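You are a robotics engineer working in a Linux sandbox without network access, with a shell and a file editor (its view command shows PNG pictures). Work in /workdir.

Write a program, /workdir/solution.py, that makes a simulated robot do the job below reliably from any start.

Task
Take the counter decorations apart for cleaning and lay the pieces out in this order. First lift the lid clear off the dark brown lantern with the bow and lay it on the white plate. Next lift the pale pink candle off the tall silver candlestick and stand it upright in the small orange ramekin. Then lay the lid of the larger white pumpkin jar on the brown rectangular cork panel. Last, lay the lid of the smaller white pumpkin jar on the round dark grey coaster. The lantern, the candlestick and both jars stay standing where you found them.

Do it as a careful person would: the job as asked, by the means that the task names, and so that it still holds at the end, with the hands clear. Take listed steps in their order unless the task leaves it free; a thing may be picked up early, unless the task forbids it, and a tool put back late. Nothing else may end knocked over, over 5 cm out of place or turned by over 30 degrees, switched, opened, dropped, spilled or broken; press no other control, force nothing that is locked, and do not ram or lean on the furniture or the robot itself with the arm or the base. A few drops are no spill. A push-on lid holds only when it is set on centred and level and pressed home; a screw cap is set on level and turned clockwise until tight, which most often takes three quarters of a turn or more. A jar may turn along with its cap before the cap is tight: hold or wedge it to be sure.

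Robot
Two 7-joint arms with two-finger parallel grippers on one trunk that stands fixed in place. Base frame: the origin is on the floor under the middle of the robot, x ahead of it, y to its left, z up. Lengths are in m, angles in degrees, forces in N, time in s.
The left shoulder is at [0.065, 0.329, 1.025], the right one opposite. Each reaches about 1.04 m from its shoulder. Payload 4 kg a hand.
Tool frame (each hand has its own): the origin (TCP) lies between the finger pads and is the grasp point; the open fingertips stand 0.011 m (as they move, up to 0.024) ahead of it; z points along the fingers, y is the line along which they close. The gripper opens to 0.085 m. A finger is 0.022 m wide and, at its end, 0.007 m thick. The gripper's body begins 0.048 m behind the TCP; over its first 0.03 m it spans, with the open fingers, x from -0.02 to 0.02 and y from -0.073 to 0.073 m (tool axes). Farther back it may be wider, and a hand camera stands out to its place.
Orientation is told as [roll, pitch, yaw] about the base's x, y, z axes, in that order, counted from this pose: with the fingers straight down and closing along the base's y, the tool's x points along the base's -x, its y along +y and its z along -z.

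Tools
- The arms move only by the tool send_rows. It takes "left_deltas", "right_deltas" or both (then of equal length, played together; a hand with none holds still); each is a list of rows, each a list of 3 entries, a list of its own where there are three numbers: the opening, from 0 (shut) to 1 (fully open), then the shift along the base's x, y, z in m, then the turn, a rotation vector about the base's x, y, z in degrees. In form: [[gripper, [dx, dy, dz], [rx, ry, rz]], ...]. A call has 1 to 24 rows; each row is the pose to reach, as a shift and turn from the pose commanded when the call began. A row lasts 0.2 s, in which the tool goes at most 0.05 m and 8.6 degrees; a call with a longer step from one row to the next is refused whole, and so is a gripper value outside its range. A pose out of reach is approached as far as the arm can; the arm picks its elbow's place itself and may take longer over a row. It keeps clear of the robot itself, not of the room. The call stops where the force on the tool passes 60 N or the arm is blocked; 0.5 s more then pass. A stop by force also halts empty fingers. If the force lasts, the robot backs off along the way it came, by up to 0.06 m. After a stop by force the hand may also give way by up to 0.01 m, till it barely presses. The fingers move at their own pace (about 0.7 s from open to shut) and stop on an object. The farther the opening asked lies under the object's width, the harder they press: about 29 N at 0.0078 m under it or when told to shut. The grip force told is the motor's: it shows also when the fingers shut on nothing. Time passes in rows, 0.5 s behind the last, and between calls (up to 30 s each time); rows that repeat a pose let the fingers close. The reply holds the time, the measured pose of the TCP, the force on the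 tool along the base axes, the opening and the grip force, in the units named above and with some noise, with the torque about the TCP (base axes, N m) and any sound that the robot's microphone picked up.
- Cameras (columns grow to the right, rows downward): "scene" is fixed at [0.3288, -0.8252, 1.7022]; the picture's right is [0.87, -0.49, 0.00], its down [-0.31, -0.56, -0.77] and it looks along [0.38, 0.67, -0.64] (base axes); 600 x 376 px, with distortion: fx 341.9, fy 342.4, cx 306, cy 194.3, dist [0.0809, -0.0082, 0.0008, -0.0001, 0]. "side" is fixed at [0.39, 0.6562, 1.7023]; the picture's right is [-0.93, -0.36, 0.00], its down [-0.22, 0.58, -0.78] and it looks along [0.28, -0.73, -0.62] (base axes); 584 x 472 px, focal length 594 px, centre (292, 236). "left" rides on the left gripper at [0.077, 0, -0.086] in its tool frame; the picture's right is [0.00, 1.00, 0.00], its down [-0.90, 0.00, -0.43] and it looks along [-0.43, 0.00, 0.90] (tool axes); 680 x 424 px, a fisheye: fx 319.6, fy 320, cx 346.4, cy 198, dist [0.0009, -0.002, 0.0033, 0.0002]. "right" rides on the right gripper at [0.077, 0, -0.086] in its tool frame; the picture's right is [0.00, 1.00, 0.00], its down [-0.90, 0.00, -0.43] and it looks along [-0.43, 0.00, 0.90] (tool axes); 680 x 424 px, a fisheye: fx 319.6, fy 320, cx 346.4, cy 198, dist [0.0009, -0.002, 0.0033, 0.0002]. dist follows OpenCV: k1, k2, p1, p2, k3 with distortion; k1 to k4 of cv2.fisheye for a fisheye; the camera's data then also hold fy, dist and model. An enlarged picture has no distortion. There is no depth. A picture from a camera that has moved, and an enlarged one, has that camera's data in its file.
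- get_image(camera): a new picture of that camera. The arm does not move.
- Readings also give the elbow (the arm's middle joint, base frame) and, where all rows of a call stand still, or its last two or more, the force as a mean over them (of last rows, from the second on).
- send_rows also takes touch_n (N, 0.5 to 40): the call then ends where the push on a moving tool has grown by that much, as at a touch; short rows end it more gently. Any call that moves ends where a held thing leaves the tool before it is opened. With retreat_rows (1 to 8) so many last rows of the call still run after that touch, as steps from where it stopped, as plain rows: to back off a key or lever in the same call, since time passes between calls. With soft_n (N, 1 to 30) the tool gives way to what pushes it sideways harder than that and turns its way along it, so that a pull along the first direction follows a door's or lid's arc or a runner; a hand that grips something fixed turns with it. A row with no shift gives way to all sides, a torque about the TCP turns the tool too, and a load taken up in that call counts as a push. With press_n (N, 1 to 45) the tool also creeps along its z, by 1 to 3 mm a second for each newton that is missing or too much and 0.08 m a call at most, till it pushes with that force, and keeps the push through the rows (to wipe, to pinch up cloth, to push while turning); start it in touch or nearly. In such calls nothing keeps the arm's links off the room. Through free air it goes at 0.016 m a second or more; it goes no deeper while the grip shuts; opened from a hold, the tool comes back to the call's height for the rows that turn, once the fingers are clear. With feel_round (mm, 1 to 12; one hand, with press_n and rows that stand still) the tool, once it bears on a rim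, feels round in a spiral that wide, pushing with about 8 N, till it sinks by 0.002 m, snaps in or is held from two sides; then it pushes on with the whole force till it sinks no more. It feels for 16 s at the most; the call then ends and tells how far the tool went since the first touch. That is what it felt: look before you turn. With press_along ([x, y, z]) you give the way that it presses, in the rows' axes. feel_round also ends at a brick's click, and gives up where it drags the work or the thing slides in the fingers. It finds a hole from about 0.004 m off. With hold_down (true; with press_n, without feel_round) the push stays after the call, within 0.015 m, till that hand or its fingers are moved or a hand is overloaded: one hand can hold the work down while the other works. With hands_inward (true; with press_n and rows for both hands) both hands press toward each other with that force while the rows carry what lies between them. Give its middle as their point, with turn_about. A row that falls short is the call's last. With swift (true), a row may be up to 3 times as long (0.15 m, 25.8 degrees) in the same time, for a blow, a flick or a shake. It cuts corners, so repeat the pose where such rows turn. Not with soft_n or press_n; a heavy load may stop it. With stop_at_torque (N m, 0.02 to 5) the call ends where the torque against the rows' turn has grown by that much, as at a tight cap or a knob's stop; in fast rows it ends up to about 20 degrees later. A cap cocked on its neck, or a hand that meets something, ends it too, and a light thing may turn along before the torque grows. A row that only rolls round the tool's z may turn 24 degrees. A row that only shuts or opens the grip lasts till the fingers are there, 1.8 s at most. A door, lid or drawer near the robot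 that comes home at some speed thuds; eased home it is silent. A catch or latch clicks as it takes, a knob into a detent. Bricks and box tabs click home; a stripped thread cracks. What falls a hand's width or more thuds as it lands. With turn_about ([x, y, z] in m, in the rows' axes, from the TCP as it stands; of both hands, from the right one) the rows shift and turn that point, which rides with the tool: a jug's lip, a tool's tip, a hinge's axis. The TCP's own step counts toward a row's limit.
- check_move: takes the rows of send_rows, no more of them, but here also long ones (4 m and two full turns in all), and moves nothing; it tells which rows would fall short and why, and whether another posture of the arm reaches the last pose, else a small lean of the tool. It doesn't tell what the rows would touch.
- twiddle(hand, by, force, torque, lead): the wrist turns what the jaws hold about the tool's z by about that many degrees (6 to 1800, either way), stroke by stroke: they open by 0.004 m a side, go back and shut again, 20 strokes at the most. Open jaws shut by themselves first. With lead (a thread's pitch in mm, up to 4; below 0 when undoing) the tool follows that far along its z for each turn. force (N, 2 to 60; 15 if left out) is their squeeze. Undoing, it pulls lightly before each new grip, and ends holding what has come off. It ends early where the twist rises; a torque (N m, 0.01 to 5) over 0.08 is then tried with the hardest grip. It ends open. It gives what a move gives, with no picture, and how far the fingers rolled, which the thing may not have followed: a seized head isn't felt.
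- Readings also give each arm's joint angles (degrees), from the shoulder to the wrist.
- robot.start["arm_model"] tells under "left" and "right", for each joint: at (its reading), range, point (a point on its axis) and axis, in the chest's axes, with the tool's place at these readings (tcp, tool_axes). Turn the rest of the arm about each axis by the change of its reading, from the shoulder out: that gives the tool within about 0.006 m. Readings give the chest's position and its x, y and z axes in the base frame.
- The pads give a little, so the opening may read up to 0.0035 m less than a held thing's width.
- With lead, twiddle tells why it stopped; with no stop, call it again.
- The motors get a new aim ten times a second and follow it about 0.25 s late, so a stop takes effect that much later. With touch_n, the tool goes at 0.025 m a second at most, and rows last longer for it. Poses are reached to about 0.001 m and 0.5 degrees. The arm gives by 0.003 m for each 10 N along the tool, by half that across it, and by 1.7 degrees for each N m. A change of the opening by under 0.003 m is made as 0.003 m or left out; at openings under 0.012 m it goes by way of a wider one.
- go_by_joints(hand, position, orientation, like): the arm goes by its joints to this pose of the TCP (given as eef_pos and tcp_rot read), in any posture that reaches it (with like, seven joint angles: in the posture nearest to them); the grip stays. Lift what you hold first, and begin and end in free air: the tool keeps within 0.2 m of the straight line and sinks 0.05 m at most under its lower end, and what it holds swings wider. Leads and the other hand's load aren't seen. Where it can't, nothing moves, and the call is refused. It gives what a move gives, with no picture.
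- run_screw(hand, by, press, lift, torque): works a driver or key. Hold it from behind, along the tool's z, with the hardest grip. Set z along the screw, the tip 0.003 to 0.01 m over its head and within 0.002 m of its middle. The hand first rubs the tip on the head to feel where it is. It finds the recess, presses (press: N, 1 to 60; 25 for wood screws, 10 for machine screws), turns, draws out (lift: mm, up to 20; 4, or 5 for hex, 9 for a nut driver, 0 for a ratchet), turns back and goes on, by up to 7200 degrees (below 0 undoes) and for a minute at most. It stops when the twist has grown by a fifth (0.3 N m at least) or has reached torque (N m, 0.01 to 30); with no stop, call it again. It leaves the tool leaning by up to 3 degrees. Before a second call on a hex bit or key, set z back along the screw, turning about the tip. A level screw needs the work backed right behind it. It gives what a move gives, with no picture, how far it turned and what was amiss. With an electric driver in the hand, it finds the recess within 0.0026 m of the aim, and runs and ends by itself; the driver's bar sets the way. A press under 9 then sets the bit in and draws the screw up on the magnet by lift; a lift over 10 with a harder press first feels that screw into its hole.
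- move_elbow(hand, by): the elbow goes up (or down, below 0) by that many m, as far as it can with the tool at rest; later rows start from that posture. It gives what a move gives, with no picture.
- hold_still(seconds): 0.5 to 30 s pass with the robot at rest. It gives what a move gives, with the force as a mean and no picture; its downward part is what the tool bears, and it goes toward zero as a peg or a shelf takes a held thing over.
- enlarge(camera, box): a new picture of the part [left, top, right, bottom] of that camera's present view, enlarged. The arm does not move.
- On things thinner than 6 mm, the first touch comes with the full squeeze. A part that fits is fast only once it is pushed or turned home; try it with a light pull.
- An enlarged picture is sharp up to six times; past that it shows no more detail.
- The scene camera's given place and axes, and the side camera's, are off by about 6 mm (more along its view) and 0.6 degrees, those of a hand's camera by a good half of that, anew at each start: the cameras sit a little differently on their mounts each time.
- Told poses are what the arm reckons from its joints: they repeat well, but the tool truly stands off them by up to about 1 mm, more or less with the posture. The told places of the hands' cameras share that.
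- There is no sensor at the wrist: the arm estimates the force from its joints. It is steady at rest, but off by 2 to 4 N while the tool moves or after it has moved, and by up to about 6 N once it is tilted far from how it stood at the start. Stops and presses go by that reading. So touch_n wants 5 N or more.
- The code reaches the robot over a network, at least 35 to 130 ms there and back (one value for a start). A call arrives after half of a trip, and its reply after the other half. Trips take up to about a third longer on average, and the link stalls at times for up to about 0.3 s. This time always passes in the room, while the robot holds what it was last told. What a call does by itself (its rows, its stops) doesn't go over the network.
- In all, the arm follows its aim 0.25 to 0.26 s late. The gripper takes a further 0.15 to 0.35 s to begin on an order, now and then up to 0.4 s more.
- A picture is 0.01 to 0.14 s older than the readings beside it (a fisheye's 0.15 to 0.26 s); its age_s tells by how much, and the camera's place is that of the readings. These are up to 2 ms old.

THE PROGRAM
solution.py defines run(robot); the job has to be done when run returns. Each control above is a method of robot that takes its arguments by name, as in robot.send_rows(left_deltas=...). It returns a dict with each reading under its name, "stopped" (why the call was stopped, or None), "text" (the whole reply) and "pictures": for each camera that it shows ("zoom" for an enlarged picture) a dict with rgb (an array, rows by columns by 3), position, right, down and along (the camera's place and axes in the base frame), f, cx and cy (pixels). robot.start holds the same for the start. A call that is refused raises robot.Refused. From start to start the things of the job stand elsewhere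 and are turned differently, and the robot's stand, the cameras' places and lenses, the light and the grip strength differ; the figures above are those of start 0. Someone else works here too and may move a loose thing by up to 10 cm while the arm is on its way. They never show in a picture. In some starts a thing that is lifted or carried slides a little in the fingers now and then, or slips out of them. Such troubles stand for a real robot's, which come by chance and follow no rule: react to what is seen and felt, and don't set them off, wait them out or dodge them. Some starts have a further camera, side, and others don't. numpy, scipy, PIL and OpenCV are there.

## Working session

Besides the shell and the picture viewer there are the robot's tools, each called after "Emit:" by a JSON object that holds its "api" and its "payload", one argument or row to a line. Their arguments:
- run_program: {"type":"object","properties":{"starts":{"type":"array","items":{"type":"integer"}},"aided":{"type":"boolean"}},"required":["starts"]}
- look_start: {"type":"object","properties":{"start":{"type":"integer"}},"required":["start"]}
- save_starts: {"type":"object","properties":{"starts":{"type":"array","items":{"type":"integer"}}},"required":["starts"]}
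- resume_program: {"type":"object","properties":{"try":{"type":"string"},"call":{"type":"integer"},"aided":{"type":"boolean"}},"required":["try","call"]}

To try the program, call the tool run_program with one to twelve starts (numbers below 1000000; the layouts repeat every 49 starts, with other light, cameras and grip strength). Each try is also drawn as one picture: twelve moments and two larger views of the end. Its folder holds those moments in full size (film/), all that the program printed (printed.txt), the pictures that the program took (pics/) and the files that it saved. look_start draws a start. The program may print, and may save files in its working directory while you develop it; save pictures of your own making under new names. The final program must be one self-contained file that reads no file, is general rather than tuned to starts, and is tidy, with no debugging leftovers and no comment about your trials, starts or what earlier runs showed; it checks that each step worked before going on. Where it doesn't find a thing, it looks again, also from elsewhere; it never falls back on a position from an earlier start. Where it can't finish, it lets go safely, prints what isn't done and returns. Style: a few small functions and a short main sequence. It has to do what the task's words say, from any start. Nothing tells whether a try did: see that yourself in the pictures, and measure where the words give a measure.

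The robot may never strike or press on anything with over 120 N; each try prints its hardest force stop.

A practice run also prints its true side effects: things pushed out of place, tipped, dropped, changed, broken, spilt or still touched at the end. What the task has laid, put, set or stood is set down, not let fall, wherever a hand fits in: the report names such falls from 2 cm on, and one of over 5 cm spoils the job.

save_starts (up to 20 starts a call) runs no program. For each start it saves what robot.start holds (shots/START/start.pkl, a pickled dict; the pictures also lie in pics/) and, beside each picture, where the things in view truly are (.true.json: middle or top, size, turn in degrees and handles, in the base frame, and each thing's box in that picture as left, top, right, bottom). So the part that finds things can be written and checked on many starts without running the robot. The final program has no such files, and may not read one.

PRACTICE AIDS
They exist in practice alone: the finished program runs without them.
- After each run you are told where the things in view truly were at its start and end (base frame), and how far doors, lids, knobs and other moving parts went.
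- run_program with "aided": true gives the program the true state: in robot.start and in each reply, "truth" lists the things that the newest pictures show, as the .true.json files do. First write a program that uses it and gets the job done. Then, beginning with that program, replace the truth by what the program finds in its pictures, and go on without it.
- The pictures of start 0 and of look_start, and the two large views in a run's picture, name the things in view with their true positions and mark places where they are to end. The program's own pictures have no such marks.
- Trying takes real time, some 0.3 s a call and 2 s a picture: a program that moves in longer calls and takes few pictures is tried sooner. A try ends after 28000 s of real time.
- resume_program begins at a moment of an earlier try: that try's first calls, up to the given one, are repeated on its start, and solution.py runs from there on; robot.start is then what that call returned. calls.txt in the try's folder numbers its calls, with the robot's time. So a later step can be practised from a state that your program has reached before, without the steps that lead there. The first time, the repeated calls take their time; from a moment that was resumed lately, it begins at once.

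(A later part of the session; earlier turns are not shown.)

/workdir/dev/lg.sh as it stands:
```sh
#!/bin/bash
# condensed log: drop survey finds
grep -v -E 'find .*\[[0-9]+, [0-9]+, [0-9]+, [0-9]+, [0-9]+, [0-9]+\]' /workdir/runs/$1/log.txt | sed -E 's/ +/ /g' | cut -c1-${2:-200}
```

Emit:
{"api": "run_program", "payload": {
  "starts": [31,32,33,34,35,78],
  "aided": true
}}

```text
start 31: the program ran to its end; ended at 300 s after 122 calls; force stops 0; side effects: none; picture: runs/043_start31/film.png
truly, at the start (base frame, m): lantern lid middle [0.67, 0.2, 1.154], turned -90.0 degrees; side plate middle [0.603, -0.03, 0.925], turned -94.0 degrees; mauve cone candle middle [0.67, 0.37, 1.265], turned -90.0 degrees; orange ramekin middle [0.864, 0.248, 0.938], turned 170.0 degrees; large pumpkin jar lid middle [0.93, -0.13, 1.131], turned -90.0 degrees; blistered cork panel middle [0.67, -0.21, 0.922], turned 0.0 degrees; small pumpkin jar lid middle [0.9, -0.345, 1.111], turned -90.0 degrees; slate coaster middle [0.612, -0.346, 0.918], turned 90.0 degrees; silver candlestick middle [0.67, 0.37, 1.065], turned -90.0 degrees; brown candle lantern middle [0.662, 0.2, 1.057], turned -90.0 degrees; sewing basket lid middle [0.679, -0.64, 1.094], turned to -0.0 degrees (shut 0.0, open 100.0); home catalogue middle [0.668, 0.643, 0.991], turned -96.0 degrees; home catalogue middle [0.669, 0.624, 0.952], turned -86.0 degrees
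truly, at the end (base frame, m): lantern lid middle [0.602, -0.03, 0.952], turned -89.0 degrees; side plate middle [0.603, -0.03, 0.925], turned -94.0 degrees; mauve cone candle middle [0.863, 0.252, 0.969], turned -76.0 degrees; orange ramekin middle [0.864, 0.248, 0.938], turned 170.0 degrees; large pumpkin jar lid middle [0.672, -0.208, 0.961], turned -103.0 degrees; blistered cork panel middle [0.67, -0.21, 0.922], turned 0.0 degrees; small pumpkin jar lid middle [0.616, -0.338, 0.953], turned -123.0 degrees; slate coaster middle [0.612, -0.346, 0.918], turned 90.0 degrees
truly, parts that move: sewing basket lid turns from 0 (shut) to 100 (open) degrees: -0 at the start, -0 to -0 on the way, -0 at the end; baking cabinet top drawer slides from 0 (shut) to 420 (open) mm: 0 at the start, 0 to 0 on the way, 0 at the end; china cupboard right door turns from 0 (shut) to 100 (open) degrees: 0 at the start, 0 to 0 on the way, 0 at the end

start 32: the program ran to its end; ended at 320 s after 122 calls; force stops 0; side effects: none; picture: runs/043_start32/film.png
truly, at the start (base frame, m): lantern lid middle [0.62, 0.2, 1.154], turned -90.0 degrees; side plate middle [0.6, -0.02, 0.925], turned -90.0 degrees; mauve cone candle middle [0.62, 0.37, 1.265], turned -90.0 degrees; orange ramekin middle [0.784, 0.216, 0.938], turned 35.0 degrees; large pumpkin jar lid middle [0.88, -0.13, 1.131], turned -90.0 degrees; blistered cork panel middle [0.62, -0.21, 0.922], turned 0.0 degrees; small pumpkin jar lid middle [0.85, -0.345, 1.111], turned -90.0 degrees; slate coaster middle [0.544, -0.383, 0.918], turned -173.0 degrees; silver candlestick middle [0.62, 0.37, 1.065], turned -90.0 degrees; brown candle lantern middle [0.612, 0.2, 1.057], turned -90.0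 degrees; sewing basket lid middle [0.629, -0.64, 1.094], turned to -0.0 degrees (shut 0.0, open 100.0); home catalogue middle [0.618, 0.643, 0.991], turned -96.0 degrees; home catalogue middle [0.619, 0.624, 0.952], turned -86.0 degrees; home catalogue middle [0.63, 0.633, 0.979], turned -90.0 degrees; home catalogue middle [0.632, 0.626, 0.967], turned -89.0 degrees; wicker sewing basket middle [0.63, -0.64, 0.997], turned -90.0 degrees
truly, at the end (base frame, m): lantern lid middle [0.601, -0.02, 0.952], turned -89.0 degrees; side plate middle [0.6, -0.02, 0.925], turned -90.0 degrees; mauve cone candle middle [0.785, 0.209, 0.969], turned -59.0 degrees; orange ramekin middle [0.784, 0.216, 0.938], turned 35.0 degrees; large pumpkin jar lid middle [0.622, -0.208, 0.961], turned -112.0 degrees; blistered cork panel middle [0.62, -0.21, 0.922], turned 0.0 degrees; small pumpkin jar lid middle [0.541, -0.377, 0.953], turned -48.0 degrees; slate coaster middle [0.544, -0.383, 0.918], turned -173.0 degrees; silver candlestick middle [0.62, 0.37, 1.065], turned -90.0 degrees
truly, parts that move: sewing basket lid turns from 0 (shut) to 100 (open) degrees: -0 at the start, -0 to -0 on the way, -0 at the end; baking cabinet top drawer slides from 0 (shut) to 420 (open) mm: 0 at the start, 0 to 0 on the way, 0 at the end; china cupboard right door turns from 0 (shut) to 100 (open) degrees: 0 at the start, 0 to 0 on the way, 0 at the end

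start 33: the program ran to its end; ended at 320 s after 122 calls; force stops 0; side effects: none; picture: runs/043_start33/film.png
truly, at the start (base frame, m): lantern lid middle [0.62, 0.2, 1.154], turned -90.0 degrees; side plate middle [0.6, -0.02, 0.925], turned -90.0 degrees; mauve cone candle middle [0.62, 0.37, 1.265], turned -90.0 degrees; orange ramekin middle [0.88, 0.075, 0.938], turned 168.0 degrees; large pumpkin jar lid middle [0.88, -0.13, 1.131], turned -90.0 degrees; blistered cork panel middle [0.62, -0.21, 0.922], turned 0.0 degrees; small pumpkin jar lid middle [0.85, -0.345, 1.111], turned -90.0 degrees; slate coaster middle [0.526, -0.338, 0.918], turned -175.0 degrees; silver candlestick middle [0.62, 0.37, 1.065], turned -90.0 degrees; brown candle lantern middle [0.612, 0.2, 1.057], turned -90.0 degrees; sewing basket lid middle [0.629, -0.64, 1.094], turned to -0.0 degrees (shut 0.0, open 100.0); home catalogue middle [0.618, 0.643, 0.991], turned -96.0 degrees; home catalogue middle [0.619, 0.624, 0.952], turned -86.0 degrees; home catalogue middle [0.63, 0.633, 0.979], turned -90.0 degrees; home catalogue middle [0.632, 0.626, 0.967], turned -89.0 degrees; wicker sewing basket middle [0.63, -0.64, 0.997], turned -90.0 degrees
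truly, at the end (base frame, m): lantern lid middle [0.599, -0.019, 0.952], turned -90.0 degrees; side plate middle [0.6, -0.02, 0.925], turned -90.0 degrees; mauve cone candle middle [0.881, 0.077, 0.969], turned -125.0 degrees; orange ramekin middle [0.88, 0.075, 0.938], turned 168.0 degrees; large pumpkin jar lid middle [0.626, -0.209, 0.961], turned -113.0 degrees; blistered cork panel middle [0.62, -0.21, 0.922], turned 0.0 degrees; small pumpkin jar lid middle [0.533, -0.336, 0.953], turned -139.0 degrees; slate coaster middle [0.526, -0.338, 0.918], turned -175.0 degrees; silver candlestick middle [0.62, 0.37, 1.065], turned -90.0 degrees
truly, parts that move: sewing basket lid turns from 0 (shut) to 100 (open) degrees: -0 at the start, -0 to -0 on the way, -0 at the end; baking cabinet top drawer slides from 0 (shut) to 420 (open) mm: 0 at the start, 0 to 0 on the way, 0 at the end; china cupboard right door turns from 0 (shut) to 100 (open) degrees: 0 at the start, 0 to 0 on the way, 0 at the end

start 34: the program ran to its end; ended at 315 s after 128 calls; force stops 0; side effects: none; picture: runs/043_start34/film.png
truly, at the start (base frame, m): lantern lid middle [0.62, 0.2, 1.154], turned -90.0 degrees; side plate middle [0.6, -0.02, 0.925], turned -90.0 degrees; mauve cone candle middle [0.62, 0.37, 1.265], turned -90.0 degrees; orange ramekin middle [0.832, 0.269, 0.938], turned -127.0 degrees; large pumpkin jar lid middle [0.88, -0.13, 1.131], turned -90.0 degrees; blistered cork panel middle [0.62, -0.21, 0.922], turned 0.0 degrees; small pumpkin jar lid middle [0.85, -0.345, 1.111], turned -90.0 degrees; slate coaster middle [0.517, -0.378, 0.918], turned 85.0 degrees; silver candlestick middle [0.62, 0.37, 1.065], turned -90.0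 degrees; brown candle lantern middle [0.612, 0.2, 1.057], turned -90.0 degrees; sewing basket lid middle [0.629, -0.64, 1.094], turned to -0.0 degrees (shut 0.0, open 100.0); home catalogue middle [0.618, 0.643, 0.991], turned -96.0 degrees; home catalogue middle [0.619, 0.624, 0.952], turned -86.0 degrees; home catalogue middle [0.63, 0.633, 0.979], turned -90.0 degrees; home catalogue middle [0.632, 0.626, 0.967], turned -89.0 degrees; wicker sewing basket middle [0.63, -0.64, 0.997], turned -90.0 degrees
truly, at the end (base frame, m): lantern lid middle [0.599, -0.019, 0.952], turned -88.0 degrees; side plate middle [0.6, -0.02, 0.925], turned -90.0 degrees; mauve cone candle middle [0.834, 0.268, 0.969], turned -71.0 degrees; orange ramekin middle [0.832, 0.269, 0.938], turned -127.0 degrees; large pumpkin jar lid middle [0.625, -0.209, 0.961], turned -114.0 degrees; blistered cork panel middle [0.62, -0.21, 0.922], turned 0.0 degrees; small pumpkin jar lid middle [0.525, -0.378, 0.953], turned -146.0 degrees; slate coaster middle [0.517, -0.378, 0.918], turned 85.0 degrees; silver candlestick middle [0.62, 0.37, 1.065], turned -90.0 degrees
truly, parts that move: sewing basket lid turns from 0 (shut) to 100 (open) degrees: -0 at the start, -0 to -0 on the way, -0 at the end; baking cabinet top drawer slides from 0 (shut) to 420 (open) mm: 0 at the start, 0 to 0 on the way, 0 at the end; china cupboard right door turns from 0 (shut) to 100 (open) degrees: 0 at the start, 0 to 0 on the way, 0 at the end

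start 35: the program ran to its end; ended at 730 s after 328 calls; force stops 0; side effects: lantern lid was dropped, not set down; lantern lid was let fall 6 cm into its place; picture: runs/043_start35/film.png
truly, at the start (base frame, m): lantern lid middle [0.62, 0.2, 1.154], turned -90.0 degrees; side plate middle [0.559, -0.007, 0.925], turned 89.0 degrees; mauve cone candle middle [0.62, 0.37, 1.265], turned -90.0 degrees; orange ramekin middle [0.758, 0.177, 0.938], turned -154.0 degrees; large pumpkin jar lid middle [0.88, -0.13, 1.131], turned -90.0 degrees; blistered cork panel middle [0.6, -0.229, 0.922], turned 174.0 degrees; small pumpkin jar lid middle [0.85, -0.345, 1.111], turned -90.0 degrees; slate coaster middle [0.543, -0.423, 0.918], turned 158.0 degrees; silver candlestick middle [0.62, 0.37, 1.065], turned -90.0 degrees; brown candle lantern middle [0.612, 0.2, 1.057], turned -90.0 degrees; sewing basket lid middle [0.629, -0.64, 1.094], turned to -0.0 degrees (shut 0.0, open 100.0); home catalogue middle [0.618, 0.643, 0.991], turned -96.0 degrees; home catalogue middle [0.619, 0.624, 0.952], turned -86.0 degrees; home catalogue middle [0.63, 0.633, 0.979], turned -90.0 degrees; home catalogue middle [0.632, 0.626, 0.967], turned -89.0 degrees; wicker sewing basket middle [0.63, -0.64, 0.997], turned -90.0 degrees
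truly, at the end (base frame, m): lantern lid middle [0.551, -0.007, 0.952], turned -84.0 degrees; side plate middle [0.559, -0.007, 0.925], turned 88.0 degrees; mauve cone candle middle [0.766, 0.17, 0.969], turned -60.0 degrees; orange ramekin middle [0.758, 0.177, 0.938], turned -154.0 degrees; large pumpkin jar lid middle [0.604, -0.228, 0.961], turned -107.0 degrees; blistered cork panel middle [0.6, -0.229, 0.922], turned 174.0 degrees; small pumpkin jar lid middle [0.542, -0.419, 0.953], turned -52.0 degrees; slate coaster middle [0.543, -0.422, 0.918], turned 158.0 degrees; silver candlestick middle [0.62, 0.37, 1.065], turned -90.0 degrees
truly, parts that move: sewing basket lid turns from 0 (shut) to 100 (open) degrees: -0 at the start, -0 to -0 on the way, -0 at the end; baking cabinet top drawer slides from 0 (shut) to 420 (open) mm: 0 at the start, 0 to 0 on the way, 0 at the end; china cupboard right door turns from 0 (shut) to 100 (open) degrees: 0 at the start, 0 to 0 on the way, 0 at the end
Trouble: the left arm fell short: stopped in row 8 (left hand): the held thing left the tool; the commanded pose is now the measured one.
Trouble: the left arm fell short: stopped in row 4 (left hand): the held thing left the tool; the commanded pose is now the measured one.
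Trouble: the candle does not sit well in the fingers.
Trouble: the right arm fell short: stopped in row 9 (right hand): the held thing left the tool; the commanded pose is now the measured one.
Trouble: there is no room for the left hand.

start 78: the program ran to its end; ended at 468 s after 214 calls; force stops 0; side effects: lantern lid was dropped, not set down; picture: runs/043_start78/film.png
truly, at the start (base frame, m): lantern lid middle [0.62, 0.2, 1.154], turned -90.0 degrees; side plate middle [0.6, -0.02, 0.925], turned -90.0 degrees; mauve cone candle middle [0.62, 0.37, 1.265], turned -90.0 degrees; orange ramekin middle [0.799, 0.268, 0.938], turned -20.0 degrees; large pumpkin jar lid middle [0.88, -0.13, 1.131], turned -90.0 degrees; blistered cork panel middle [0.62, -0.21, 0.922], turned 0.0 degrees; small pumpkin jar lid middle [0.85, -0.345, 1.111], turned -90.0 degrees; slate coaster middle [0.598, -0.405, 0.918], turned -29.0 degrees; silver candlestick middle [0.62, 0.37, 1.065], turned -90.0 degrees; brown candle lantern middle [0.612, 0.2, 1.057], turned -90.0 degrees; sewing basket lid middle [0.629, -0.64, 1.094], turned to -0.0 degrees (shut 0.0, open 100.0); home catalogue middle [0.618, 0.643, 0.991], turned -96.0 degrees; home catalogue middle [0.619, 0.624, 0.952], turned -86.0 degrees; home catalogue middle [0.63, 0.633, 0.979], turned -90.0 degrees; home catalogue middle [0.632, 0.626, 0.967], turned -89.0 degrees; wicker sewing basket middle [0.63, -0.64, 0.997], turned -90.0 degrees
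truly, at the end (base frame, m): lantern lid middle [0.723, -0.078, 0.938], turned 163.0 degrees; side plate middle [0.599, -0.02, 0.925], turned -90.0 degrees; mauve cone candle middle [0.62, 0.37, 1.265], turned -90.0 degrees; orange ramekin middle [0.799, 0.268, 0.938], turned -20.0 degrees; large pumpkin jar lid middle [0.88, -0.13, 1.131], turned -90.0 degrees; blistered cork panel middle [0.62, -0.21, 0.922], turned 0.0 degrees; small pumpkin jar lid middle [0.85, -0.345, 1.111], turned -90.0 degrees; slate coaster middle [0.598, -0.405, 0.918], turned -29.0 degrees; silver candlestick middle [0.62, 0.37, 1.065], turned -90.0 degrees
truly, parts that move: sewing basket lid turns from 0 (shut) to 100 (open) degrees: -0 at the start, -0 to -0 on the way, -0 at the end; baking cabinet top drawer slides from 0 (shut) to 420 (open) mm: 0 at the start, 0 to 0 on the way, 0 at the end
Trouble: the left arm fell short: stopped in row 5 (left hand): the held thing left the tool; the commanded pose is now the measured one.
Trouble: the lantern lid does not sit well in the fingers.
Trouble: the left arm fell short: stopped in row 3 (left hand): the held thing left the tool; the commanded pose is now the measured one.
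Trouble: the lantern lid does not sit well in the fingers.
Trouble: the lantern lid does not sit well in the fingers.
Trouble: the left arm fell short: stopped in row 3 (left hand): the held thing left the tool; the commanded pose is now the measured one.
Not done: the lantern lid has not been laid out on the plate.
Not done: the candle has not been laid out on the ramekin.
Not done: the large lid has not been laid out on the cork panel.
Not done: the small lid has not been laid out on the coaster.
```

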